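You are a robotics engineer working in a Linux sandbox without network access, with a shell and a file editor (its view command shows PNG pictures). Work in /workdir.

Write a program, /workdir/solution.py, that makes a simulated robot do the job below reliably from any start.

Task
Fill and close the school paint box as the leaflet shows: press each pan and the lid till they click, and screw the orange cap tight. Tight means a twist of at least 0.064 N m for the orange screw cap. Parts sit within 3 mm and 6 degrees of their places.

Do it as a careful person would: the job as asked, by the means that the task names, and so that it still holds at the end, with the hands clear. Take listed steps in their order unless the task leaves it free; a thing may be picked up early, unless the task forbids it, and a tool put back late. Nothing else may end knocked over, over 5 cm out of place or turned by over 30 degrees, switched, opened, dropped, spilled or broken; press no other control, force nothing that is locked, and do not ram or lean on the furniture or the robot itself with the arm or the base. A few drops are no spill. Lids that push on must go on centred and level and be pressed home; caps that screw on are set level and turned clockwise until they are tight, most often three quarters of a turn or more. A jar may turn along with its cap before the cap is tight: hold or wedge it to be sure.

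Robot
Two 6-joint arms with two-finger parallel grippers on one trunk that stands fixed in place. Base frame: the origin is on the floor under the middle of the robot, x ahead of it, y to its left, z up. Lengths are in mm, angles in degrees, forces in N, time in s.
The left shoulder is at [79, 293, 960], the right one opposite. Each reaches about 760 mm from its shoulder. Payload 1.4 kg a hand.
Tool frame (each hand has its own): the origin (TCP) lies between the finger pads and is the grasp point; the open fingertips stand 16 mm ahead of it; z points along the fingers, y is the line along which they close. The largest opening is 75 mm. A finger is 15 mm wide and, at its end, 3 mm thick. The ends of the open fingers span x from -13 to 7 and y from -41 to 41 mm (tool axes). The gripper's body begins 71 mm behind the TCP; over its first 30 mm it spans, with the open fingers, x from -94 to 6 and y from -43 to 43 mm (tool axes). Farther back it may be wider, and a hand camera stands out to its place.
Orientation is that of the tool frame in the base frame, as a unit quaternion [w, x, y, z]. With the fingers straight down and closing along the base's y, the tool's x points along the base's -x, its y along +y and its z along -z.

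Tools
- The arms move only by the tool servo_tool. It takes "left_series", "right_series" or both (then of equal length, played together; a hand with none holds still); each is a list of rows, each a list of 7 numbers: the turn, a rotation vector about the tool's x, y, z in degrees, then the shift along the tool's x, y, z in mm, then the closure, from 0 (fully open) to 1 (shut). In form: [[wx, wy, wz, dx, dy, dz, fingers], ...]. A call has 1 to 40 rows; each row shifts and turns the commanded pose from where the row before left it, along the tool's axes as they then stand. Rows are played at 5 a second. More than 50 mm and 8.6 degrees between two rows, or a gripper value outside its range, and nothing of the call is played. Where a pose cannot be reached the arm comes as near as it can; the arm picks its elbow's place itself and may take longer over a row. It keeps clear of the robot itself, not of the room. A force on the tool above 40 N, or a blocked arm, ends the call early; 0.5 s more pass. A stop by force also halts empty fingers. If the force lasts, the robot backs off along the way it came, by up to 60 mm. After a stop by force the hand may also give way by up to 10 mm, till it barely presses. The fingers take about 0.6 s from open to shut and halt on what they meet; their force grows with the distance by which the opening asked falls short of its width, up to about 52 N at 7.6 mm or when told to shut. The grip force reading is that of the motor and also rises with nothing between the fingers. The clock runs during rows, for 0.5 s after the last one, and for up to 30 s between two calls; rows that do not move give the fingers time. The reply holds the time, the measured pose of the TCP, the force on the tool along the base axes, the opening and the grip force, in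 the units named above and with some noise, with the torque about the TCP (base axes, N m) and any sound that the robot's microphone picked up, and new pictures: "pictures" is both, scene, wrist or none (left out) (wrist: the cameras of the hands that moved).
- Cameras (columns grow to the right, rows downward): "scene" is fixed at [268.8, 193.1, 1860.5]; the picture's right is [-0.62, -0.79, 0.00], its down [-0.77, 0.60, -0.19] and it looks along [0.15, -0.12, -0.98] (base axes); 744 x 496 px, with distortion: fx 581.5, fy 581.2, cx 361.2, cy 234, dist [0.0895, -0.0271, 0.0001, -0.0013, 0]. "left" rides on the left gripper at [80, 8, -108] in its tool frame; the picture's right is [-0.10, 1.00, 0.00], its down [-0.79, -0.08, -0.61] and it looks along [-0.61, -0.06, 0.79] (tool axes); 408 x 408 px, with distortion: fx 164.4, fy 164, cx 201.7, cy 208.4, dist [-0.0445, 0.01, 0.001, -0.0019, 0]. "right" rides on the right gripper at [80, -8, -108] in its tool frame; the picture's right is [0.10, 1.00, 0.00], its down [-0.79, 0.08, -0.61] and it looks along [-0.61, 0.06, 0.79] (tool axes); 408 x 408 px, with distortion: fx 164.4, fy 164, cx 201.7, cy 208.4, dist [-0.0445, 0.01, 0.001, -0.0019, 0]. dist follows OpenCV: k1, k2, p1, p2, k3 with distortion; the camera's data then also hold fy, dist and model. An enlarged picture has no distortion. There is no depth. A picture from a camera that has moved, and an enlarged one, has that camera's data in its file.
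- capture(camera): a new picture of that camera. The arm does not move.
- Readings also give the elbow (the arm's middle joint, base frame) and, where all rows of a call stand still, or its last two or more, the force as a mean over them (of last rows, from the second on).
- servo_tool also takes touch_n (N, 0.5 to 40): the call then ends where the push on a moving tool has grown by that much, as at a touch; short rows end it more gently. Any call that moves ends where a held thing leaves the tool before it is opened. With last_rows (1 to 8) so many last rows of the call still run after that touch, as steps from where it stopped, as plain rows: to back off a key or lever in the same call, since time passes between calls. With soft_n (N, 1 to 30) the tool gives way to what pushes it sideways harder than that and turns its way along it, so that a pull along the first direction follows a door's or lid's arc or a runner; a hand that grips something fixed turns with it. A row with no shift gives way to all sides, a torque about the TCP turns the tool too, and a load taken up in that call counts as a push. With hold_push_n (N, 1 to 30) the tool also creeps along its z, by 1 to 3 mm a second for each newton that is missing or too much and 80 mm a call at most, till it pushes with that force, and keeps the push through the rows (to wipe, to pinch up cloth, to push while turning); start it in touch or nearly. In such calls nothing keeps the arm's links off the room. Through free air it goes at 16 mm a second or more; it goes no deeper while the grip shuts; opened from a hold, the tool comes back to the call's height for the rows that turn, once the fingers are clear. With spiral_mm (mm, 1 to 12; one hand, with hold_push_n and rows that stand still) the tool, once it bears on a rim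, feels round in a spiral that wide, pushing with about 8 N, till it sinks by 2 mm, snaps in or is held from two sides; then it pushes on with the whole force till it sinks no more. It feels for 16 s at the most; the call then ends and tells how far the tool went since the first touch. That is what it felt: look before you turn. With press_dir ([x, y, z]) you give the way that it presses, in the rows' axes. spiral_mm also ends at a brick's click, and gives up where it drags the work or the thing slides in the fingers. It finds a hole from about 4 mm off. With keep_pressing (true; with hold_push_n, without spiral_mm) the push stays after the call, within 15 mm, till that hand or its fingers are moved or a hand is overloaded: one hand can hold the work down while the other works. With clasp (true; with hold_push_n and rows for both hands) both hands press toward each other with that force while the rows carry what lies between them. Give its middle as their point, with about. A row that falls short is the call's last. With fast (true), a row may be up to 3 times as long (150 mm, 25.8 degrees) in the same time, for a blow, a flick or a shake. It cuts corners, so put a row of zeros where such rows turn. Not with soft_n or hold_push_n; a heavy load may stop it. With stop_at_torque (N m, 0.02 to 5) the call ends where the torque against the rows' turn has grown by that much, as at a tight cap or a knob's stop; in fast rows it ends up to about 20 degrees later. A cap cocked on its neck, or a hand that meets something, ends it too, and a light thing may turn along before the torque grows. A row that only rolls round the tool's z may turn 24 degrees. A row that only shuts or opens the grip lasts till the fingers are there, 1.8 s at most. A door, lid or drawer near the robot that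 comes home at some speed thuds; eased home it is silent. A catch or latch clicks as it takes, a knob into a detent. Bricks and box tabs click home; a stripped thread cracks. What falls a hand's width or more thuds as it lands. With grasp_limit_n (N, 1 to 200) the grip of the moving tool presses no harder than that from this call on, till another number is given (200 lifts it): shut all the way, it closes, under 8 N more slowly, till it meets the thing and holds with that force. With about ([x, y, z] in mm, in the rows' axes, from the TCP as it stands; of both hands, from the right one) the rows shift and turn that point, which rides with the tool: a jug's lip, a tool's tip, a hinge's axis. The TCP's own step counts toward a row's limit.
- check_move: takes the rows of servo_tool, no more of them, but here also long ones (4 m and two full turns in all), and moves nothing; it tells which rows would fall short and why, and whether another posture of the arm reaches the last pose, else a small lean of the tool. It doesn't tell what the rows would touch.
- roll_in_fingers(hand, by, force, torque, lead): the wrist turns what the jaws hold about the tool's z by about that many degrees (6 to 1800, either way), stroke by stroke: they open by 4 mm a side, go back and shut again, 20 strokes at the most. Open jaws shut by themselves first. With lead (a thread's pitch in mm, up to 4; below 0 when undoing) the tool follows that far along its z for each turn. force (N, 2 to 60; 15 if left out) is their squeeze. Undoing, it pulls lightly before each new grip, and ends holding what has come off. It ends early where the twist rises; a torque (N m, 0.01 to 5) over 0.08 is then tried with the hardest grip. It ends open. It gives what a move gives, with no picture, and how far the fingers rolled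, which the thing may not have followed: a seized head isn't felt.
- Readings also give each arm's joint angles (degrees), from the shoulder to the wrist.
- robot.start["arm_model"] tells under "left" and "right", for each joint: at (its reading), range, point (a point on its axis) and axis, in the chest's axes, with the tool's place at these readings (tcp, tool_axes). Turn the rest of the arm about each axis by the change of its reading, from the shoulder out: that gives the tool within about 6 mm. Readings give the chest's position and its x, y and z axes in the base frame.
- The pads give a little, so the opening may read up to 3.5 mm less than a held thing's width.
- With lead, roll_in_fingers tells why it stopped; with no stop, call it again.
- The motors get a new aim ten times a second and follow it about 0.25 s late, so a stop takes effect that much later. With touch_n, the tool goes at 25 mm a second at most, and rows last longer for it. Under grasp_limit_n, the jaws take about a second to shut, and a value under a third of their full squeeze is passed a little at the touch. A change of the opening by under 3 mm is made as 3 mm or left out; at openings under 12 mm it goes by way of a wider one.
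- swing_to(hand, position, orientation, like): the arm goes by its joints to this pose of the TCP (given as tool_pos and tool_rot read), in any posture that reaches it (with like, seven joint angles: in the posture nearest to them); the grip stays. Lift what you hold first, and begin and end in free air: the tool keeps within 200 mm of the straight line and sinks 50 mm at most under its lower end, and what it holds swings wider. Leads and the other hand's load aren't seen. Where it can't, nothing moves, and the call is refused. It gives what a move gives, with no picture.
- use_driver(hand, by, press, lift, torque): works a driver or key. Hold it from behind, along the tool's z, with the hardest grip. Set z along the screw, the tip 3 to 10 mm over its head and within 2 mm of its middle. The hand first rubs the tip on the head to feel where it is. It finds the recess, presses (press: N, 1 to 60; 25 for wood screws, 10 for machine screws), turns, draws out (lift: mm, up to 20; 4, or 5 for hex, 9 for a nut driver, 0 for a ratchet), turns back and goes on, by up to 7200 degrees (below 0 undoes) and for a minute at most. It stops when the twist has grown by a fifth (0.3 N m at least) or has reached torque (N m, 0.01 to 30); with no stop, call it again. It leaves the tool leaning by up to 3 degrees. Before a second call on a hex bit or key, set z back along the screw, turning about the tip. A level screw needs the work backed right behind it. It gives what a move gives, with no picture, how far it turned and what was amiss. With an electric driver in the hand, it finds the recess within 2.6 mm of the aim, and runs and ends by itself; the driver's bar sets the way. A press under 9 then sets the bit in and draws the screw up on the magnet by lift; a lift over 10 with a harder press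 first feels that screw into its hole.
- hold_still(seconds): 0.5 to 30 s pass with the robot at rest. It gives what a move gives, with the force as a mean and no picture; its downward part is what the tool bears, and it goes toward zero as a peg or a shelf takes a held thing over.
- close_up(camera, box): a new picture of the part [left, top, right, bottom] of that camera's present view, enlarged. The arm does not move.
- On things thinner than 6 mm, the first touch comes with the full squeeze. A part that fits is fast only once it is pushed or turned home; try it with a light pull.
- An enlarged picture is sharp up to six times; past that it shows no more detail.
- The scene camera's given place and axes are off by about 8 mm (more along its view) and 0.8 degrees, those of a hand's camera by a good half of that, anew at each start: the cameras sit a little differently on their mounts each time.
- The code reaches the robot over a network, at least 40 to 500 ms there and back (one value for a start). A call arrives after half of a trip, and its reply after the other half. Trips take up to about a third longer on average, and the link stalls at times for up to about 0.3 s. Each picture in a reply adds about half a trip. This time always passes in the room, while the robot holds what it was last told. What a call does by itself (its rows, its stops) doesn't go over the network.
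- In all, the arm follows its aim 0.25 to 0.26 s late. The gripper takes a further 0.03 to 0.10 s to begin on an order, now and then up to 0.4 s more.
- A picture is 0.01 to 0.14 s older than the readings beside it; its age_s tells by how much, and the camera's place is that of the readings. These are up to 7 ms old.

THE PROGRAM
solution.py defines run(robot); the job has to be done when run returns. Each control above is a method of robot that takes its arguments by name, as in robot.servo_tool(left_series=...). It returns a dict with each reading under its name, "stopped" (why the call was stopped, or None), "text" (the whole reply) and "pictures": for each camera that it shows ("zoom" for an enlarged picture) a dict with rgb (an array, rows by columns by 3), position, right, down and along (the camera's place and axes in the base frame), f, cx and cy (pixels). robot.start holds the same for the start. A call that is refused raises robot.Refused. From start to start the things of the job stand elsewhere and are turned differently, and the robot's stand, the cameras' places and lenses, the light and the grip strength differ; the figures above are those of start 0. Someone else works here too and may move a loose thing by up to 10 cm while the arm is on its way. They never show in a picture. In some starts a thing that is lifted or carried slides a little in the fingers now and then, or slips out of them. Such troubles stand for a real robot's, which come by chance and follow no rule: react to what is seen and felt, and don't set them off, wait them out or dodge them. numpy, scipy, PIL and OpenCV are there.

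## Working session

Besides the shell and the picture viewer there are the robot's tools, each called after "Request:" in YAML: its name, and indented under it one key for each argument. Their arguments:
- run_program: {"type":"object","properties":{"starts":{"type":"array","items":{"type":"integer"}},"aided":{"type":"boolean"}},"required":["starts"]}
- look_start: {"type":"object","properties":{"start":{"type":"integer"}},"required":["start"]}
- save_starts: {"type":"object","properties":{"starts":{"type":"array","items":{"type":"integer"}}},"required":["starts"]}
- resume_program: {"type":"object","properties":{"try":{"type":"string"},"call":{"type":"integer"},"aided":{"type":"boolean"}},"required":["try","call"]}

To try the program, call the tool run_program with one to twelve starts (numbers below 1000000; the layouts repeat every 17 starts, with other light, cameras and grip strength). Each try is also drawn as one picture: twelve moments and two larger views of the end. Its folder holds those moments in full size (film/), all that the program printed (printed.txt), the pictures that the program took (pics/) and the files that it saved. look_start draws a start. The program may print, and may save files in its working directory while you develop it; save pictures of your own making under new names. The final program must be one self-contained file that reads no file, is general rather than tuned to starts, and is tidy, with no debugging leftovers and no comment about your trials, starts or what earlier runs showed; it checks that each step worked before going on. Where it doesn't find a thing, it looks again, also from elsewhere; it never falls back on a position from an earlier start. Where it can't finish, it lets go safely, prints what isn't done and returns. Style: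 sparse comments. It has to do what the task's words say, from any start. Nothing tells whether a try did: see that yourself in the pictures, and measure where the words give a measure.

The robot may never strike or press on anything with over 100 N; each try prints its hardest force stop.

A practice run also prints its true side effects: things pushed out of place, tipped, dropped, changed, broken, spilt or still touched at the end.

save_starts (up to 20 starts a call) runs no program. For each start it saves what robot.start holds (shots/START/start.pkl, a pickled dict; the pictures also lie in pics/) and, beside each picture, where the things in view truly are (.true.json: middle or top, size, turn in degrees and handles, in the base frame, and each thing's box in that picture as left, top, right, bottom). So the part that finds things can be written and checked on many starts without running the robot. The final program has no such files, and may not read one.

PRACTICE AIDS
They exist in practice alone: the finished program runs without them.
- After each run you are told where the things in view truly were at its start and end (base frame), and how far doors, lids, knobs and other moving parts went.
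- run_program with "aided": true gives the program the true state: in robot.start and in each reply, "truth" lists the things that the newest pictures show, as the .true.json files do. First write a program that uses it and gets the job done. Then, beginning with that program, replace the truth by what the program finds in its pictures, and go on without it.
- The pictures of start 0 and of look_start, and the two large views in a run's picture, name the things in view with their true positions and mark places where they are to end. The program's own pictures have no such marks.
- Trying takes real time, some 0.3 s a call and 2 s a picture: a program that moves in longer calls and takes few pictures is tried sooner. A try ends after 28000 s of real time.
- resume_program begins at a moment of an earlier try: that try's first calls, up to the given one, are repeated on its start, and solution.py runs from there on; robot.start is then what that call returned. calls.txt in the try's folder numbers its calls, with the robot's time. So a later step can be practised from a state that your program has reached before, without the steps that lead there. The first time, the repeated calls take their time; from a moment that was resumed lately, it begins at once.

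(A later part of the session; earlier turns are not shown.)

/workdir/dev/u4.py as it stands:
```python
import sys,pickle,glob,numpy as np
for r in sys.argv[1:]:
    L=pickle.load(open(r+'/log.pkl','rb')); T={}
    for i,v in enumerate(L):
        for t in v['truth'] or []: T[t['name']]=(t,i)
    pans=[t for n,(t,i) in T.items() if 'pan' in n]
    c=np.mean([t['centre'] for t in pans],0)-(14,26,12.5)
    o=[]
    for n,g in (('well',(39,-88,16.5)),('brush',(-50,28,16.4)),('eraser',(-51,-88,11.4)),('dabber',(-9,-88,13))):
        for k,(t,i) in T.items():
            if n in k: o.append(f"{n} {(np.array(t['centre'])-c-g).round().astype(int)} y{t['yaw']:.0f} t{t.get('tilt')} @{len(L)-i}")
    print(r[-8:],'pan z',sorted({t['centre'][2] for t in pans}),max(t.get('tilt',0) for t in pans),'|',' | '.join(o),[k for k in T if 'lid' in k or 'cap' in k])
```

```bash
cd /workdir && grep -n "fit_long" runs/045_start288/trace.txt | head -40; awk -F'[[|]' -v a=1780 -v b=1930 '$2>=a && $2<=b' runs/045_start277/trace.txt | grep -v 'box [lr] \|hold \|slid' | cut -c1-200; cat dev/v6.py; cat dev/g4.py
```

```text
20:[114|35]   fit_long brush [-75.5 261.7  14. ] (0.88, array([-74.4, 278.7,  13.4]), 90)
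21:[122|37]   fit_long lid [ 41.5 284.3  45. ] (0.62, array([ 41.7, 281.9,  19.7]), 0)
757:[1982|471]   fit_long lid [ 57.6 -67.   45. ] (0.17, array([ -6.3, -54.8,  44.6]), 5)
767:[2034|493]   fit_long lid [-81.5 -54.1  45. ] (0.28, array([  3.9, -71. ,  18.7]), 7)
770:[2044|497]   fit_long lid [-49.8 -67.3  45. ] None
780:[2102|521]   fit_long lid [ 3.6 86.2 45. ] (0.45, array([-0.1, 89.2, 25.2]), 3)
783:[2112|525]   fit_long lid [ 4.5 90.  45. ] (0.46, array([-0.4, 88.9, 24.9]), 3)
784:[2118|527]   fit_long lid [129.4 -19.1  45. ] None
[1786|393]   !! left ['turn_cap', 'tighten', 'advance'] ['stopped in row 3 (left hand): the torque grew by the amount asked; the commanded pose is now the measured one']
[1786|393]   turned (True, 2) 30.6 [ 0.8 -0.1  0.5] [ 1. -2.  6.]
[1786|393]   let_go 50.0 [ 0.8 -0.1  0.5] [ 1. -2.  6.] at [ 36.1 -88.7  41.5] yaw 26 w 30.6
[1791|395]    seat cap 1 0.92 50 [-0.   0.  -1.  -0.2  0.4  0. ]
[1798|397]    seat brush 1 0.89 94 [ 0.6 -0.1  0.5 -0.4 -0.  -0.3]
[1798|397]  stayed brush True False
[1802|399]    seat eraser 1 0.9 40 [ 0.2 -0.2  0.2  0.   0.1 -0.4]
[1802|399]  stayed eraser True False
[1806|401]    seat dabber 1 0.94 42 [ 1.  -0.5 -0.2  0.   0.2  0. ]
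[1806|401]  stayed dabber True False
[1806|401] plan left at [ 42.  282.7  19.4] w 60.0 tilt 7 cost 0.1 g [-1.8  0.  38.1] askew 0 margin 32
[1811|402]    track find<take 0.48 269 [-0.1  0.2 -1.4  0.2 -0.1  0. ] open 74.5
[1815|403]    track find<take 0.49 261 [ 1.  -1.4 -1.4  0.   0.1 -0.1] open 74.5
[1822|404]    track find<take 0.49 258 [ 0.6  0.6 -1.2  0.  -0.   0.1] open 74.5
[1827|405]  taken 59.5 paint []
[1830|405] ** TEST DROP 0.65 [ 6.  97.9 86.2]
[1835|405] ** SETBACK cap test drop insert transfer advance
[1835|405]   let_go 20 [ 0.5  0.3 -0.1] [-1.  4. -2.] at [  7.2  46.2 121. ] yaw 0 w 0.0
[1840|405]  look_again lid [ 8.2 46.  83.2]
[1840|405]  scan 1 ['lid']
[1844|407]  scan 2 ['lid']
[1851|411]  scan 12 ['lid']
[1913|433]   fit_long lid [-81.1   6.5  45. ] (0.36, array([ 1.3, 96.7, 35.1]), 7)
[1923|435]   fit_long lid [-81.3  79.5  45. ] (0.41, array([ 7.3, 96.8, 27.6]), 4)
[1923|435]  scan 14 ['lid']
from lib import *
L=load(glob.glob('runs/'+sys.argv[1])[0]+'/log.pkl'); ims=[]
idx=list(map(int,sys.argv[2:]))
for i in idx:
    l=L[i]; im=gam(cv2.imdecode(l['jpg'],1)[...,::-1].copy()); im=cv2.resize(im,None,fx=2,fy=2,interpolation=cv2.INTER_CUBIC)
    for u in l.get('uv',[])[::2]:
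        if abs(u).max()<2000: cv2.circle(im,tuple(((u*2+.5)*16).round().astype(int).tolist()),16,(255,0,0),-1,cv2.LINE_AA,4)
    ims.append(im)
Image.fromarray(np.vstack([np.hstack(r+[0*r[0]]*(2-len(r))) for r in batches(ims,2)])).save('pics/a.png')
from lib import *
L=load('runs/044_start272/log.pkl')
def V(i):
    l=L[i]; v=lview(l); v.cam=l.get('fcam',l['cam']); return v
for run in sorted(glob.glob('runs/04[04]_*')+glob.glob('runs/039_*'))[17:]:
    L=load(run+'/log.pkl'); P=load(run+'/parts.pkl'); o=[]
    tiles=[V(i) for i,l in enumerate(L[:36]) if l['tag']=='scan<survey'][:12]; pts=[np.array([x,y,0.]) for y in (380, 230, 80, -80, -230, -380) for x in (-145,40)]
    idx=[i for i,l in enumerate(L[:42]) if l['tag']=='views_of<scan']
    for shape,ii in ((BRUSH,idx[:2]),(LID,idx[-2:])):
        T=[p[1] for p in P['parts'] if p[0]==shape.name][0]
        found=sorted([s for v,p in zip(tiles,pts) for s in streaks(v,p,150,shape,False)],key=lambda s:s[0])
        f=fit_long(shape,[V(i) for i in ii],found[0][1][:3,3],False)
        o.append(f'{shape.name} {[(round(e),round(norm((p-T)[:2,3]))) for e,p in found[:4]]} '+(f'{f.share:.2f} {norm((f.pose-T)[:3,3]):.1f}' if f else 'NONE'))
    print(run[-3:],len(idx),*o)
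```

```bash
cd /workdir && cat src/60_bench.py
```

```text
# ---------------------------------------------------------------- the bench and what is on it

IN_FRONT = (500.0, 40.0, 752.0)  # the middle of the table area in which the box is looked for


class Part:
    """A loose part: where it lies, or which arm holds it and how, and the colours seen of its paint."""

    def __init__(self, shape, place):
        self.shape, self.pose = shape, place
        self.holder, self.width, self.home, self.paints = None, 0.0, False, []
        self.hold, self.first_hold, self.taken_hold = None, None, None

    @property
    def spot(self):
        return self.pose[:3, 3]

    @property
    def shortfall(self):
        """How much narrower than the part the opening of the hand that holds it is."""
        return self.width * (1 - self.shape.squash) - self.holder.opening

    def cover(self, terrain):
        for hull in self.shape.hulls:
            terrain.add(apply(self.pose, hull))

    @property
    def paint(self):
        return np.median(self.paints, 0)

    @property
    def looks_white(self):
        return bool(self.paints) and min(PAINTS, key=lambda name: paint_distance(self.paint, PAINTS[name])) == "white"

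    def unlikeness(self, other):
        return paint_distance(self.paint, other.paint) if self.paints and other.paints else 0.1

    def note_paint(self, view, place):
        paint = paint_seen(view, place) if self.shape is PAN and place[2, 2] > 0.7 else None
        if paint is not None:
            self.paints.append(paint)


class Bench:
    """Both arms, and what is known of the things in front of them."""

    def __init__(self, robot):
        self.robot, self.parts, self.clicks = robot, [], []
        self.arms = [Arm(robot, hand, pose(None, IN_FRONT), self.clicks) for hand in HANDS]
        self.fixed = furniture(pose(None, IN_FRONT))
        self.shunned = Terrain()  # where nothing is to be put down
        self.surveyed = False

    def terrain(self, *without):
        terrain = self.fixed.copy()
        for part in self.parts:
            if part not in without and part.holder is None:
                part.cover(terrain)
        return terrain

    def airspace(self):
        """The terrain with room to spare, raised everywhere while the place of some part is unknown."""
        terrain, missing = self.terrain().widened(10), self.missing()
        return Terrain(np.maximum(terrain.height, 30 if self.surveyed and LID not in missing else 60)) if missing else terrain

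    def sight_blockers(self, part):
        """The terrain that can hide a part: the lid is clear."""
        return self.terrain(part, *(other for other in self.parts if other.shape is LID))

    def held(self):
        return next((part for part in self.parts if part.holder), None)

    def missing(self):
        have = collections.Counter(part.shape for part in self.parts)
        return list((collections.Counter(step.shape for step in STEPS) - have).elements())

    def park(self, arm):
        side = SIDE[arm.hand]
        if not arm.parked:
            arm.travel(inv(arm.cal.box) @ pose(facing(side * 50, 10), (245, side * 520, 930)), self.airspace(), opening=OPEN)
        arm.parked = True

    def use(self, arm):
        for other in self.arms:
            if other is not arm:
                self.park(other)
        arm.parked = False
        return arm

    def nearest_arm(self, point):
        return self.arms[int(apply(self.arms[0].cal.box, [point])[0, 1] < 0)]

    def go_and_see(self, arm, point, distance, earlier=(), wish=-3 * Z):
        """Takes the arm to where it sees the point, about along the wish and unlike the earlier lines of sight."""
        terrain, options = self.airspace(), []
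        for scale, slant in itertools.product((1, 1.3, 1.7), (20, 5)):
            tools, sight, cost = arm.vantages(point, scale * distance, terrain, slant)
            cost += 1.2 * (scale - 1) - sight @ wish + (slant < 20) * 0.1
            for before in earlier:
                cost += 2 * np.exp(-(norm(sight - before) / 0.4) ** 2)
            options += zip(cost, tools, sight)
        if not options:
            raise Failure("there is no place to look from")
        _, tool, sight = min(options, key=lambda option: option[0])
        with contextlib.suppress(Setback):
            self.use(arm).travel(tool, terrain, opening=OPEN)
        return sight

    def landmarks(self, view):
        """The edges of the box and of the pans that have clicked into it, as far as no part hides them."""
        pans = [part for part in self.parts if part.home and part.shape is PAN]
        frames = BOX_EDGES
        for pan in pans:
            frames = frames[(abs(frames.points - pan.spot)[:, :2] > np.divide(PAN_SLOT, 2) + 0.5).any(1)]
        cakes = [PAN.edges(view, pan.pose).placed(pan.pose) for pan in pans]
        edges = Edges.join([frames] + [cake[cake.points[:, 2] > 17.5][::2] for cake in cakes])
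        for part in self.parts:
            place = view.tool @ part.hold if part.holder is view.arm else part.pose
            if norm(place[:2, 3]) < 220:
                edges = edges[~part.shape.hides(place, view.eye, edges.points + 0.7 * unit(view.eye - edges.points))]
        return edges

    def sight_box(self, arm, middle=None, radius=0.0, learn=True):
        """A picture of the box, with the camera's pose corrected by it if view.sure.

        A picture of just a part of it also pins the arm's calibration there.
        """
        view = arm.look(corners((-62, -110, 10), (62, 110, 10)), 5) if middle is None else arm.look(middle, radius)
        view.sure = arm.find_box(view, self.landmarks(view), learn)
        if view.sure and middle is not None:
            arm.cal.pin(view.q, view.cam)
        return view

    def landmarks_seen(self, view):
        """Those landmarks that show in a view, and those that should but do not."""
        edges, _, _, strength = find_steps(view, self.landmarks(view), 0.7)
        return edges[strength > 3.5 * view.grain], edges[strength <= 3.5 * view.grain]

    def covered_spots(self, view):
        """Points in the box where something unknown hides the landmarks, each with a score."""
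        lost = self.landmarks_seen(view)[1].points
        near = norm(lost[:, None] - lost) < 18
        return [(some.sum() / 30, view.on_plane(view.pixels(lost[some].mean(0))[0], 20)) for some in near]

    def locate_box(self):
        earlier = []
        for arm, shift in zip(self.arms * 3, (0, 0, 150, -150, 300, -300)):
            earlier.append(self.go_and_see(arm, shift * Y, 380, earlier))
            wide = arm.look(shift * Y, 260)
            for guess in box_guesses(wide, 200 + abs(shift), 3.0):
                close = arm.look(apply(guess, corners((-62, -110, 10), (62, 110, 10))), 25)
                fit = Fit(lambda *_: BOX_EDGES, [close], guess, sigmas(15, 4), (10, 8, 6, 4, 2, 1, 1))
                if fit.share > 0.75 and fit.support > 100:
                    box = pose(None, IN_FRONT + fit.pose[:3, 3] * (1, 1, 0))
                    for each in self.arms:
                        each.cal.box = box
                    self.fixed = furniture(box)
                    return
        raise Failure("the box was not found")

    def start_up(self):
        for arm in self.arms:
            self.park(arm)
            arm.find_fingers()
        self.locate_box()
        for arm in self.arms:
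            earlier = []
            for distance in (260, 200, 380, 200, 260):
                earlier.append(self.go_and_see(arm, 0 * X, distance, earlier))
                self.sight_box(arm)
            if len(arm.cal.sightings) < 3:
                raise Failure(f"the {arm.hand} camera does not make out the box")

    def views_of(self, point, distance, radius, count=2):
        """Pictures of a point from several sides. In the box, its landmarks are masked out."""
        arm, earlier, views = self.nearest_arm(point), [], []
        for _ in range(count):
            earlier.append(self.go_and_see(arm, point, distance, earlier))
            pinned = over_box(point) and self.sight_box(arm, point, 110).sure
            views.append(arm.look(point, radius))
            if pinned:
                marks = self.landmarks_seen(views[-1])[0]
                for spot, along in zip(marks.points, marks.along):
                    views[-1].block([spot - 2 * along, spot + 2 * along], 0.2)
        return views

    def add(self, shape, views, fit):
        """Takes a part into the list, unless it is there already."""
        if any(norm(part.spot - fit.pose[:3, 3]) < 12 for part in self.parts):
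            return
        part = Part(shape, above_table(shape, fit.pose, views))
        for k, view in enumerate(views):
            part.note_paint(view, fit.seen_by(view, k))
        if shape not in self.missing():
            twins = [other for other in self.parts if other.shape is shape and not other.home]
            if not twins:
                return
            self.parts.remove(min(twins, key=part.unlikeness))
        self.parts.append(part)

    def inspect(self, point):
        views = self.views_of(point, 210, 42)
        found = identify(views, point)
        if found:
            self.add(found[0], views, found[1])

    def explained(self, point):
        """Whether a known part accounts for edges around this point."""
        return any((abs(apply(inv(part.pose), [point])[0]) < part.shape.half + 9 * (not part.home)).all() for part in self.parts)

    def scan(self, points, least=0.35, earlier=()):
        """Looks at the table around these points, and inspects what it finds there until no part is missing."""
        tiles, spots = [], []
        for point in points:
            arm = self.nearest_arm(point)
            self.go_and_see(arm, point, 300, earlier)
            view = self.sight_box(arm) if norm(point) < 300 else None
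            if view and view.sure and norm(point) < 120 and self.surveyed:
                spots += self.covered_spots(view)
            tiles.append((arm.look(point, 125), point))
        for view, _ in tiles:
            view.cam = view.arm.cal.camera(view.q)
        for shape in STREAKS:
            found = [streak for view, point in tiles if shape in self.missing()
                     for streak in streaks(view, point, 150, shape, self.surveyed)]
            for _, place in sorted(found, key=lambda streak: streak[0])[:3]:
                if shape in self.missing():
                    radius = norm(shape.half) + 15
                    views = self.views_of(place[:3, 3], 2 * radius, radius)
                    fit = fit_long(shape, views, place[:3, 3], self.surveyed)
                    if fit and fit.share > 0.5:
                        self.add(shape, views, fit)
        spots += [(score * (0.6 if point[0] < -232 else 1), point) for view, middle in tiles
                  for score, point in enclosed_spots(view, middle, 150) if -260 < point[0] < 165 and not over_box(point, 12)]
        queue = []
        for score, point in sorted(spots, key=lambda spot: -spot[0]):
            if score > least and not self.explained(point) and all(norm(point - other) > 24 for other in queue):
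                queue.append(point)
        count = len(self.missing())
        for point in sorted(queue[:count], key=lambda p: p[1]) + queue[count:count + 8]:
            if any(shape in SKETCHES for shape in self.missing()) and not self.explained(point):
                self.inspect(point)

    def survey(self):
        """Searches the whole table, each time from other places, until all parts are found."""
        for shift, least, earlier in ((0, 0.35, ()), (75, 0.25, [-Z]), (-40, 0.2, [unit(X - Z)])):
            if self.missing():
                rows = [y + shift for y in (380, 230, 80, -80, -230, -380)] + [-455] * (shift > 0)
                self.scan([np.array([x, y, 0.0]) for y in rows for x in (-145, 40)], least, earlier)
        if self.missing():
            raise Failure("not found: " + ", ".join(shape.name for shape in self.missing()))
        self.surveyed = True

    def look_in_box(self, part):
        """Measures the pose of a part that is in the box about where it was thought to be. Returns whether it is."""
        shape, terrain, radius = part.shape, self.terrain(part), norm(part.shape.half) + 18
        views, model = self.views_of(part.spot, max(210, 2 * radius), radius, 3), unhidden(shape, terrain)
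        fit = seat_fit(shape, terrain, views, part.pose)
        if fit.share < 0.8:
            starts = [track(shape, view, part.pose, sigmas(3, 5), axis, model).pose for view in views for axis in (X, Y, Z)]
            fit = max((Fit(model, views, start, sigmas(4, 8), (4, 3, 2, 1, 0.7), slack=0.3) for start in [part.pose] + starts),
                      key=lambda each: each.merit)
        found = fit.share > 0.6 * shape.clarity
        part.pose = fit.pose if found else part.pose
        return found

    def look_again(self, part):
        """Finds a part anew that is not, or may not be, as it was last seen."""
        point = part.spot * (1, 1, 0) + (18 if over_box(part.spot) else 6) * Z
        lying = self.terrain(part).clearance(apply(part.pose, part.shape.rim)) < 15
        if over_box(point) and lying and part in self.parts and self.look_in_box(part):
            return
        self.parts = [other for other in self.parts if other is not part]
        if part.shape in SKETCHES:
            self.inspect(point)
        for offsets in ([0 * X], [90 * Y, -90 * Y]):
            if self.missing():
                self.scan([point * (1, 1, 0) + offset for offset in offsets])
        self.survey()

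    def part_for(self, step):
        """The part that a step asks for. Pans are told apart by matching all their colours at once."""
        parts = [part for part in self.parts if part.shape is step.shape and not part.home]
        if step.shape is not PAN:
            return parts[0]
        names = list(PAINTS)[-len(parts):]
        costs = [[paint_distance(part.paint, PAINTS[name]) ** 2 if part.paints else 0 for part in parts] for name in names]
        return parts[linear_sum_assignment(costs)[1][0]]
```

```bash
cd /workdir && cat src/70_job.py
```

```text
# ---------------------------------------------------------------- the job

HOVER = 3.0  # how far above the rim of its place a part is lined up
PUSHES = (7, 14, 20, 26)
THREAD = 3.0  # how far the cap sinks as it is screwed down
CAP_TIPS, CAP_OPENING = 25.0, 50.0  # the fingertips' height and the opening between two strokes on the cap
CREEP = 2.5  # degrees a row: a faster stroke overshoots its stop, and the rebound lifts the well out
TAPS = [0.62 * np.sqrt(k) * rot(Z, 2.4 * k) @ X for k in (0, *range(18))]  # where it is aimed on each further try


def widest_opening(tool, width, terrain, gaps):
    """The widest of the openings, each a gap more than the width, at which the fingers meet nothing new."""
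    room = [terrain.clearance(apply(tool, hand_points(width + extra))) for extra in (0, *gaps)]
    fitting = itertools.takewhile(lambda k: room[k + 1] > min(room[0] - 1, 0), range(len(gaps)))
    return min(width + gaps[max(fitting, default=0)], OPEN)


def lift_for(shape):
    """How far a part is lifted to be clear of what stands around it. A large one dips farther as the arm sags."""
    return max(29, 0.45 * norm(shape.half))


def in_the_way(part):
    """Whether the lid lies on the box, or another part behind it, where the pans would hide it."""
    if part.shape is LID:
        return any(over_box(point, 3) for point in apply(part.pose, LID.rim))
    return part.spot[0] > BOX_HALF[0] and abs(part.spot[1]) < BOX_HALF[1] + 30


def is_in_place(place, step):
    shape, miss = step.shape, place[:3, 3] - step.goal[:3, 3]
    if shape in (CAP, BRUSH):
        angle = np.arccos(min(place[:3, 2] @ step.goal[:3, 2], 1))
    else:
        angle = angle_between(place[:3, :3], step.goal[:3, :3], shape.turns)
    return norm(miss[:2]) < 3 and -5 < miss[2] < 2.5 and angle < min(6 * DEG, 3 / shape.half.max())


class Job:
    """Carries out the leaflet's steps.

    failed (grasps), pokes and heard concern the step in hand; views and stumbles (setbacks) the part that is held.
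    """

    def __init__(self, robot):
        self.bench, self.done, self.reviewed = Bench(robot), {}, False
        self.failed, self.pokes, self.heard, self.views, self.stumbles = [], 0, 0, [], 0

    @property
    def clicked(self):
        return self.bench.arms[0].clicked_since(self.heard)

    def carry_out(self):
        self.bench.start_up()
        self.bench.survey()
        for step in STEPS[len(PAINTS):]:
            self.persist(self.clear_away, step)
        for step in STEPS:
            self.fit_in(step)

    def review(self, struck):
        """Makes sure that all parts have stayed in their places, with more care if the lid may have struck them."""
        for step in STEPS[:-1]:
            part = self.done[step.name]
            if step.shape is PAN and sum(self.bench.clicks) < len(PAINTS):
                self.persist(self.clear_away, STEPS[-1])
                with contextlib.suppress(Setback):
                    self.poke(part, step)
            elif step.shape not in (PAN, WELL) and not self.has_stayed(part, step, struck):
                self.persist(self.clear_away, STEPS[-1])
                part.home = False
                self.fit_in(step, self.done.pop(step.name))
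        self.reviewed, self.heard = True, len(self.bench.clicks)

    def has_stayed(self, part, step, struck):
        arm = self.bench.nearest_arm(part.spot)
        self.bench.go_and_see(arm, part.spot, 230)
        if self.seat_seen(arm, part, part.pose).share < 0.8:
            return False
        return not struck or step.shape is CAP or is_in_place(self.rest_seen(part, step), step)

    def fit_in(self, step, doubted=None):
        self.done[step.name] = self.persist(self.advance, step, doubted)

    def persist(self, attempt, step, doubted=None):
        """Repeats an attempt with the step's part until it is through, recovering from setbacks. Returns the part."""
        bench, part = self.bench, doubted
        self.failed, self.pokes, self.heard = [], 0, len(bench.clicks)
        for _ in range(20):
            try:
                if doubted:
                    self.recover(part, step)
                part, doubted = part if self.clicked and part else bench.held() or bench.part_for(step), None
                if attempt(part, step):
                    return part
            except Setback:
                doubted, self.stumbles = part, self.stumbles + 1
        raise Failure(f"the {step.name} does not go in")

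    def clear_away(self, part, step):
        if part.holder or in_the_way(part):
            self.transfer(part, step, False)
        return not part.holder and not in_the_way(part)

    def advance(self, part, step):
        """One transfer, push or twist that gets the part nearer to being home."""
        if self.shows_bottom(part) and not part.holder:
            part.pose, part.paints = part.pose @ pose(rot(X, np.pi)), []
        if self.clicked and step.shape in CLICKING and not part.holder:
            part.pose, part.home = step.goal, True
        elif step.shape is LID and not self.reviewed:
            self.review(in_the_way(part))
        elif part.holder or self.pokes > 2 or not is_in_place(part.pose, step):
            self.pokes = 0
            self.transfer(part, step, part.shape is not PAN or bool(part.paints))
        elif step.shape in CLICKING:
            self.pokes += 1
            self.poke(part, step)
        elif step.shape is CAP:
            self.tighten(part, step)
        else:
            part.pose = self.rest_seen(part, step)
            part.home = is_in_place(part.pose, step)
        return part.home

    def shows_bottom(self, part):
        """A pan that looks white is upside down if the white one is in already, or if it will not click."""
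        return part.looks_white and not self.clicked and (bool(self.done) or self.pokes > 2)

    def transfer(self, part, step, direct):
        """Takes a part to its goal, if it may go there direct, or to a spot on the board from which that is easier."""
        plan = self.plan_for(part, step)
        if not part.holder and not self.take(part, plan, step, direct):
            return
        arm, direct = part.holder, direct or bool(part.paints)
        cost, goal = plan.to_goal(arm, part.hold, part.width)
        direct &= part is self.bench.part_for(step) and not self.shows_bottom(part) and cost <= min(plan.to_spot(part)[0], 99)
        if not (direct and self.stumbles % 4 < 3 and self.insert(part, plan, step, goal)):
            self.put_down(part, plan)
            if direct:
                self.failed.append((arm, arm.tool))

    def plan_for(self, part, step):
        for arm in self.bench.arms:
            arm.cal.unpin()
        return Plan(self.bench.arms, self.bench.terrain(part), part.shape, step.goal, self.bench.shunned)

    def recover(self, part, step):
        """Gets the hands into free air, and finds out where the part is."""
        seated = self.clicked and step.shape in CLICKING
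        if part.holder and (seated or part.shortfall > 6):
            part.pose, part.holder = part.holder.tool @ part.hold, None
        for arm in self.bench.arms:
            if not arm.parked:
                if part.holder is not arm and arm.asked == 0:
                    arm.let_go(min(max(arm.opening + 6, 20), OPEN))
                arm.slide(raised(arm.tool, lift_for(part.shape) + 6), pace=12, may_stop=True)
        if not part.holder and not seated:
            self.reviewed = False
            self.bench.look_again(part)

    def find(self, arm, part, place, first=False):
        """The pose in which the arm's camera sees a part that is expected about a place, at its last known height.

        After the first look, it is taken to have stayed there unless the picture clearly shows otherwise.
        """
        sight = unit(place[:3, 3] - arm.cal.camera(arm.q)[:3, 3])
        place = moved(place, sight * (part.spot[2] - place[2, 3]) * sight[2] / (sight[2] ** 2 + 0.15))
        spread, clarity = sigmas((4, 4, 2), (2, 2, 5)), part.shape.clarity
        model = unhidden(part.shape, self.bench.terrain(part))
        view = arm.look(apply(place, part.shape.corners), 12 if first else 6)
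        fit = track(part.shape, view, place, spread, Z, model)
        if first and fit.share < 0.65 * clarity:
            view = arm.look(apply(place, part.shape.corners), 30)
            fit = max(fit, track(part.shape, view, place, 1.5 * spread, Z, model, 25), key=lambda each: each.share)
        stranger = Part(part.shape, fit.pose)
        stranger.note_paint(view, fit.pose)
        if fit.share < 0.5 * clarity or (norm(gap(place, fit.pose)[:3]) > 10 and part.unlikeness(stranger) > 0.1):
            raise Setback("the part is not where it was")
        part.paints += stranger.paints
        if first or norm(gap(place, fit.pose) / sigmas(4, 4)) < 1:
            return fit.pose
        steady = Fit(model, [view], place, sigmas(1.5, 1.2), (3, 2, 1, 0.7))
        return fit.pose if fit.merit > steady.merit + 0.15 * steady.count else steady.pose

    def take(self, part, plan, step, direct):
        """Picks a part up. Returns False if, seen from close by, it lies so that another grasp is needed."""
        _, arm, expected, grasp, hold, part.width = plan.first_grasp(part.pose, direct, self.failed)
        self.failed.append((arm, expected @ grasp))
        opening = widest_opening(expected @ grasp, part.width, plan.roomy, (7, 10, 14))
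        self.bench.use(arm).travel(backed(expected @ grasp, 32), self.bench.airspace(), opening=opening)
        if over_box(part.spot):
            self.bench.sight_box(arm, part.spot, 110)
        place = self.find(arm, part, expected, True)
        if norm(gap(expected, place)[3:]) > 12 * DEG or arm.room(place @ grasp)[1] < -4:
            part.pose = place
            return False
        for height in (12, 0, 0):
            if norm(gap(arm.tool, place @ grasp)[:3]) < 1.2:
                break
            arm.slide(backed(place @ grasp, height), pace=10 if height else 4)
            arm.settle(1.0)
            place = self.find(arm, part, place)
        arm.grip(0, grasp_limit_n=step.grip)
        part.pose, part.holder, self.views, self.stumbles = place, arm, [], 0
        if abs(part.shortfall - 1.5) > 4.5:
            part.holder = None
            arm.let_go(opening)
            raise Setback("the fingers missed the part")
        part.hold = part.first_hold = part.taken_hold = moved(hold, gap(hold, inv(arm.tool) @ place) * (1, 0, 1, 0, 1, 0))
        lifted = raised(arm.cal.tool(arm.goal), lift_for(part.shape))
        too_near_leaflet = max(apply(place, LID.corners)[:, 0].max() - 95, 0) * (part.shape is LID)
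        arm.slide(lifted, moved(lifted, -too_near_leaflet * X), pace=12)
        self.check_hold(part)
        self.failed.pop()
        return True

    def check_hold(self, part):
        """Measures how the part sits between the fingers, from the latest pictures since it last slid.

        Unless they clearly show otherwise, it is taken to be where it was gripped; it slides only as its weight pulls it.
        """
        arm, shape, model = part.holder, part.shape, unhidden(part.shape, self.bench.terrain(), True)
        if part.shortfall > 6:
            raise Setback("the part has slipped out")
        view = arm.look(apply(arm.tool @ part.hold, shape.corners), 7)
        view.cam, view.frame = arm.cal.mount(), view.tool
        sight = unit(part.hold[:3, 3] - view.eye)
        across = np.r_[np.cross(Y, sight), 0, 0, 0]
        along = np.r_[sight * (1, 0, 1) * (2 if shape in (PAN, WELL, CAP) else 0.5), 0, 0, 0]
        spread = np.diag(sigmas(0.4, (0.7, 2.5, 0.7)) ** 2) + np.outer(across, across) + np.outer(along, along)
        steady = Fit(model, [view], part.hold, spread, (1.5, 1, 0.7))
        if steady.share < 0.8 * shape.clarity:
            up = np.r_[view.tool[2, :3] * (1, 0, 1), 0, 0, 0]
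            loose = spread + 16 * np.outer(up, up) + np.diag(sigmas(0, (0, 8, 0)) ** 2)
            slid = track(shape, view, part.hold, loose, Y, model)
            clearer = slid.share > 0.6 * shape.clarity and slid.merit > steady.merit + 0.2 * steady.count
            if clearer and gap(part.taken_hold, slid.pose) @ up < 3:
                part.hold, part.first_hold, self.views = slid.pose, slid.pose, []
        self.views = self.views[-3:] + [view]
        part.hold = Fit(model, self.views, part.hold, spread, (1.5, 1, 0.7), part.first_hold).pose

    def bring(self, part, place):
        carried = apply(part.hold, part.shape.rim)
        part.holder.travel(place @ inv(part.hold), self.bench.airspace(), carried, above=lift_for(part.shape) - 9)
        part.holder.settle(4.0, 2)
        self.check_hold(part)

    def release(self, part, terrain, gaps):
        """Lets go and rises in stages, opening wider as the room allows, so that nothing is lifted along."""
        arm, terrain = part.holder, terrain.widened(2)
        part.pose, part.holder = arm.tool @ part.hold, None
        arm.let_go(widest_opening(arm.tool, part.width, terrain, gaps), 1.5 if self.clicked else 0.7)
        for height in (5, 7, 20):
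            wedged = arm.opening > arm.asked + 1.5
            wider = widest_opening(arm.tool, part.width, terrain, gaps)
            arm.rise(height, opening=max(wider, arm.opening + 4 if wedged else arm.asked))

    def put_down(self, part, plan):
        arm = part.holder
        arm.cal.unpin()
        place = plan.to_spot(part)[1]
        self.bring(part, raised(place, lift_for(part.shape) - 5))
        arm.slide(raised(place, 3) @ inv(part.hold), pace=6)
        arm.touch_down()
        if (arm.tool @ part.hold)[2, 3] > place[2, 3] + 6.5 and len(plan.spots):
            self.bench.shunned.add(apply(place, part.shape.corners))
            raise Setback("something is in the way")
        self.release(part, plan.terrain, (7, 10, 16))
        part.pose = raised(part.pose, place[2, 3] - part.spot[2])
        if np.sort(abs(part.pose[2, :3]))[1] > 0.12:
            self.bench.look_again(part)

    def offset(self, part, place):
        """The step from where the held part is seen to be to the given pose."""
        self.check_hold(part)
        view = self.bench.sight_box(part.holder, place[:3, 3], max(75, norm(part.shape.half)), False)
        miss = gap(view.tool @ part.hold, place)
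        if norm(miss[:3]) > 25:
            raise Setback("the part is far off its place")
        return miss

    def insert(self, part, plan, step, goal):
        """Sets the held part into its place, presses it if it has to click, and lets go. Returns whether it went in."""
        arm, aims, above = part.holder, iter(TAPS), raised(goal, lift_for(part.shape))
        self.bring(part, above)
        if not any(self.bench.sight_box(arm, goal[:3, 3], radius).sure for radius in (110, 170)):
            return False
        for _ in range(3):
            if not np.isfinite(plan.to_goal(arm, part.hold, part.width)[0]):
                break
            arm.slide(above @ inv(part.hold))
            arm.settle(2.0)
            self.line_up(part, raised(goal, step.depth + HOVER))
            if self.feel_in(part, goal, step.depth, itertools.islice(aims, 6)):
                if part.shape in CLICKING and not self.clicked:
                    arm.press(goal[:3, 3], PUSHES)
                self.release(part, plan.terrain, (3.5, 5, 7, 10))
                part.pose = goal
                if part.shape not in CLICKING and self.seat_seen(arm, part, goal).share < 0.85:
                    raise Setback("the part may not be in its place")
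                return True
            arm.slide(raised(arm.tool, lift_for(part.shape) - 10), pace=6)
            self.check_hold(part)
        return False

    def line_up(self, part, place):
        arm = part.holder
        arm.slide(raised(place, 10) @ inv(part.hold), raised(place, -2) @ inv(part.hold), pace=2.5)
        for _ in range(4):
            miss = self.offset(part, place)
            if abs(miss[:2]).max() < 0.6 and abs(miss[2]) < 2 and abs(miss[3:]).max() * norm(part.shape.half) < 0.8:
                break
            arm.nudge(0.8 * carry_over(place[:3, 3], arm.tool[:3, 3]) @ miss)
            arm.dip(8)

    def feel_in(self, part, goal, depth, aims):
        """Sets the part down lightly, again and again and aiming anew each time, until it sinks past the rim."""
        arm, floor = part.holder, -0.55 * depth
        arm.dip(0, HOVER + depth + 3)
        for aim in (*aims, None):
            miss = self.offset(part, goal)
            if self.clicked or (miss[2] > floor and norm(miss[:2]) < 3):
                return True
            if aim is None or norm(miss[:2]) > 8:
                return False
            floor = min(floor, max(miss[2], -depth - 2) + 0.6 * depth)
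            # The part rests on the rim, so its height shows how far off its distance from the camera is.
            sight = unit(goal[:3, 3] - arm.cal.camera(arm.q)[:3, 3])
            miss[:3] += aim - sight * np.clip(miss[2] + depth, -1.5, 1.5) * sight[2] / (sight[2] ** 2 + 0.4)
            arm.nudge(0.8 * carry_over(goal[:3, 3], arm.tool[:3, 3]) @ (miss * (1, 1, 0, 0, 0, 1)))
            arm.dip(depth + 10)

    def seat_view(self, arm, part, place):
        self.bench.sight_box(arm, place[:3, 3], max(75, norm(part.shape.half)), False)
        return arm.look(apply(place, part.shape.corners), 8)

    def seat_seen(self, arm, part, place):
        """The fit of a part to a place in the box, as the arm's camera sees it from where it is."""
        return seat_fit(part.shape, self.bench.sight_blockers(part), [self.seat_view(arm, part, place)], place)

    def rest_seen(self, part, step):
        """The pose of a part in its place, seen from the side: it lies either flat or with one end on the rim."""
        arm, terrain, rise = self.bench.nearest_arm(part.spot), self.bench.sight_blockers(part), 0.44 * step.depth
        self.bench.go_and_see(arm, part.spot, 200, wish=7 * (X - Z))
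        view = self.seat_view(arm, part, step.goal)
        rests = [moved(step.goal, (0, 0, abs(end) * rise, end * rise / part.shape.half.max())) for end in (0, 1, -1)]
        shares = [seat_fit(part.shape, terrain, [view], rest).share for rest in rests]
        return rests[np.argmax(np.add(shares, (0.12, 0, 0)))]

    def poke(self, part, step):
        """Presses a part that lies in its place home, with the shut fingertips."""
        arms, terrain = self.bench.arms, self.bench.terrain().widened(3)
        top = np.r_[step.goal[:2, 3], terrain.at(part.spot)]
        turns = facing(YAWS[:, None], TILTS[TILTS >= 0]).reshape(-1, 3, 3)
        tools = pose(turns, top + 6 * Z - turns @ (3, 0, TIP))
        costs = np.array([strain(arm, tools, 0, terrain, (0, 0), 2) + slant(tools) + arm.parked for arm in arms])
        side, k = np.unravel_index(costs.argmin(), costs.shape)
        if not np.isfinite(costs[side, k]):
            return
        arm = self.bench.use(arms[side])
        arm.travel(raised(tools[k], 15), self.bench.airspace(), opening=0)
        self.bench.sight_box(arm, top, 110)
        arm.slide(tools[k], pace=4)
        arm.settle()
        arm.touch_down()
        arm.press(top, PUSHES)
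        arm.slide(raised(arm.tool, 30), pace=10)
        arm.grip(OPEN)
        if not self.clicked:
            raise Setback("the part does not click")

    def stroke_for(self, cap, axis):
        """The arm and the tool poses about the cap's axis, in clockwise order, that turn it best."""
        terrain, options = self.bench.terrain(cap).widened(1), []
        turns = facing(-np.arange(48)[:, None] * TURN_STEP, TILTS)
        tools = pose(turns, -turns @ NIP)
        tools[..., 2, 3] = CAP_TIPS - (turns[..., 2, :] @ finger_sections(0)[0, :3].reshape(-1, 3).T).min(-1)
        for arm in self.bench.arms:
            worst = costs = strain(arm, axis @ tools, 2 * CAP.half[0], terrain, (0, 12, 18), 4) + slant(tools) / 2
            for length in range(1, 19):
                worst = np.maximum(worst, np.roll(costs, -length, 0))
                first, tilt = np.unravel_index(worst.argmin(), worst.shape)
                options.append((worst.min() + 16 / length, arm, tools[first, tilt], length * TURN_STEP))
        cost, arm, start, sweep = min(options, key=lambda option: option[0])
        if not np.isfinite(cost):
            raise Failure("no hand can turn the cap")
        return arm, pose(rot(Z, -np.arange(0, sweep + 1, CREEP) * DEG)) @ start

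    def tighten(self, cap, step):
        """Turns the cap stroke by stroke until it has sunk and twice in a row stops the turn at once."""
        axis, halfway = pose(None, step.goal[:3, 3] * (1, 1, 0)), raised(step.goal, -THREAD / 2)
        arm, stroke = self.stroke_for(cap, axis)
        self.bench.use(arm).travel(raised(axis, 25) @ stroke[0], self.bench.airspace(), opening=CAP_OPENING)
        stops = 0
        for _ in range(30):
            fit = self.seat_seen(arm, cap, halfway)
            if fit.share < 0.6:
                raise Setback("the cap is not on its neck")
            cap.pose, axis = pose(None, fit.pose[:3, 3]), pose(None, fit.pose[:3, 3] * (1, 1, 0))
            if stops > 1 and cap.spot[2] < halfway[2, 3] + 0.3:
                arm.rise(20)
                cap.home = True
                return
            stopped, turned = self.turn_cap(arm, axis @ stroke, cap)
            stops = stops + 1 if stopped and turned * CREEP < 15 else 0
            arm.let_go(CAP_OPENING)
            arm.rise(14)
            arm.follow(arm.cal.joints(raised(axis, 14) @ stroke[:max(turned, 1):3][::-1])[0])
        raise Failure("the cap does not get tight")

    def turn_cap(self, arm, stroke, cap):
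        """One stroke with a light push. Returns whether the twist stopped it, and after how many of its poses."""
        for height in (12, 0):
            arm.slide(raised(stroke[0], height), pace=6)
            arm.settle(1.0)
        self.bench.sight_box(arm, cap.spot, 75, False)
        arm.slide(stroke[0], pace=6)
        arm.settle()
        if arm.grip(0, may_stop=True, grasp_limit_n=20) or abs(arm.opening + 1.2 - 2 * CAP.half[0]) > 2:
            return False, 0
        start, commands = arm.tool, []
        for arm.goal in arm.cal.joints(stroke)[0]:
            commands.append(arm.goal + arm.trim + arm.load(-3 * Z, cap.spot))
        arm.play(commands[:1] * 2)
        stop = arm.play(commands[1:] + commands[-1:] * 2, may_stop=True, stop_at_torque=0.16)
        return "torque" in (stop or ""), round(-gap(start, arm.tool)[5] / (CREEP * DEG))

    def left_to_do(self):
        return [step for step in STEPS if step.name not in self.done]

    def stand_clear(self):
        """Puts down whatever is still held, and takes the arms away."""
        troubles, part = (Failure, Setback, self.bench.robot.Refused), self.bench.held()
        if part:
            with contextlib.suppress(*troubles):
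                self.put_down(part, self.plan_for(part, self.left_to_do()[0]))
        for arm in self.bench.arms:
            if arm.asked == 0:
                with contextlib.suppress(*troubles):
                    arm.touch_down()
                    arm.let_go(min(arm.opening + 8, OPEN))
            with contextlib.suppress(*troubles):
                self.bench.park(arm)


def run(robot):
    job = Job(robot)
    try:
        job.carry_out()
    except Exception as reason:
        print(f"Stopped: {reason}. Not done:", ", ".join(step.name for step in job.left_to_do()))
    job.stand_clear()
```

```bash
cd /workdir && python dev/v6.py 045_start277 433 435 459 463 && python dev/u4.py runs/045_start277 runs/045_start288 | cut -c1-400; grep -h "fit_long lid" runs/045_*/trace.txt | cut -c1-120
```

```text
start277 pan z [764.0] 0 | well [0 0 0] y178 t0 @1 | brush [-2  0  0] y-90 t15 @1 | eraser [0 0 0] y-90 t0 @1 | dabber [0 0 0] y-90 t0 @1 []
start288 pan z [764.0] 0 | well [-1  0  0] y88 t0 @1 | brush [-3 -2  7] y-90 t19 @1 | eraser [-1  0  0] y-91 t0 @1 | dabber [0 0 0] y-90 t0 @1 []
[117|37]   fit_long lid [ 41.7 283.5  45. ] (0.66, array([ 41.5, 282.5,  19.6]), 0)
[2052|488]   fit_long lid [  8.7 146.7  45. ] (0.57, array([ -1.2, 144.2,  29.9]), 5)
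[117|37]   fit_long lid [ 41.6 283.5  45. ] (0.81, array([ 42.3, 282.3,  18.8]), 0)
[1487|396]   fit_long lid [ 10.3 184.8  45. ] (0.74, array([  9.6, 182.1,  28.8]), 5)
[105|37]   fit_long lid [ 41.4 284.   45. ] (0.76, array([ 41.3, 282.9,  19.4]), 1)
[1842|479]   fit_long lid [-12.8  34.5  45. ] (0.28, array([ 5.9, 38.3, 40.1]), 4)
[1850|481]   fit_long lid [ 17.9 197.1  45. ] (0.64, array([  5.6, 193.7,  31.5]), 5)
[137|37]   fit_long lid [ 41.7 284.1  45. ] (0.54, array([ 42. , 282.7,  19.4]), 0)
[1913|433]   fit_long lid [-81.1   6.5  45. ] (0.36, array([ 1.3, 96.7, 35.1]), 7)
[1923|435]   fit_long lid [-81.3  79.5  45. ] (0.41, array([ 7.3, 96.8, 27.6]), 4)
[1994|459]   fit_long lid [12. 96. 45.] (0.42, array([ 6.8, 96.7, 25.6]), 4)
[2007|463]   fit_long lid [ 12.4 101.   45. ] (0.41, array([ 6.8, 96.6, 25.6]), 4)
[2018|465]   fit_long lid [-93.7  68.4  45. ] (0.43, array([ 6.3, 97. , 28.7]), 5)
[2085|488]   fit_long lid [ 18.8 -66.5  45. ] (0.16, array([-77.4,  -6.4,  39.4]), 4)
[124|37]   fit_long lid [ 41.  284.9  45. ] (0.8, array([ 41.1, 281.8,  19.4]), 0)
[2129|508]   fit_long lid [  2.7 101.2  45. ] (0.63, array([ 1.4, 94.5, 29.3]), 5)
[114|37]   fit_long lid [ 81.2 363.9  45. ] (0.88, array([ 79.7, 364.3,  17. ]), 5)
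[1838|492]   fit_long lid [-8.2 75.8 45. ] (0.69, array([-5. , 73.2, 30.4]), 6)
[123|37]   fit_long lid [ 85.4 334.9  45. ] (0.74, array([ 86. , 333.3,  18.6]), 0)
[2038|507]   fit_long lid [-8.  77.9 45. ] (0.64, array([-7.6, 75.2, 30.5]), 6)
[110|37]   fit_long lid [ 52.4 336.8  45. ] (0.74, array([ 52.7, 338.5,  19.4]), 0)
[1831|520]   fit_long lid [ -7.6 224.3  45. ] (0.66, array([-16.3, 222.3,  32.2]), 6)
[113|37]   fit_long lid [ 57.6 391.8  45. ] (0.78, array([ 58.4, 393.4,  16.7]), 4)
[1560|429]   fit_long lid [ 1.3 47.2 45. ] (0.62, array([-6.6, 41.9, 34.6]), 7)
[143|37]   fit_long lid [ 67.6 377.9  45. ] (0.88, array([ 66.3, 375.4,  17.2]), 4)
[2456|481]   fit_long lid [  8.3 187.7  45. ] (0.73, array([ -1.8, 185.2,  29. ]), 4)
[139|37]   fit_long lid [ 42.  284.7  45. ] (0.79, array([ 41.8, 282.4,  19.2]), 0)
[1701|398]   fit_long lid [  3.9 192.8  45. ] (0.76, array([  1.2, 190.3,  31.5]), 5)
[122|37]   fit_long lid [ 41.5 284.3  45. ] (0.62, array([ 41.7, 281.9,  19.7]), 0)
[1982|471]   fit_long lid [ 57.6 -67.   45. ] (0.17, array([ -6.3, -54.8,  44.6]), 5)
[2034|493]   fit_long lid [-81.5 -54.1  45. ] (0.28, array([  3.9, -71. ,  18.7]), 7)
[2044|497]   fit_long lid [-49.8 -67.3  45. ] None
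[2102|521]   fit_long lid [ 3.6 86.2 45. ] (0.45, array([-0.1, 89.2, 25.2]), 3)
[2112|525]   fit_long lid [ 4.5 90.  45. ] (0.46, array([-0.4, 88.9, 24.9]), 3)
[2118|527]   fit_long lid [129.4 -19.1  45. ] None
```

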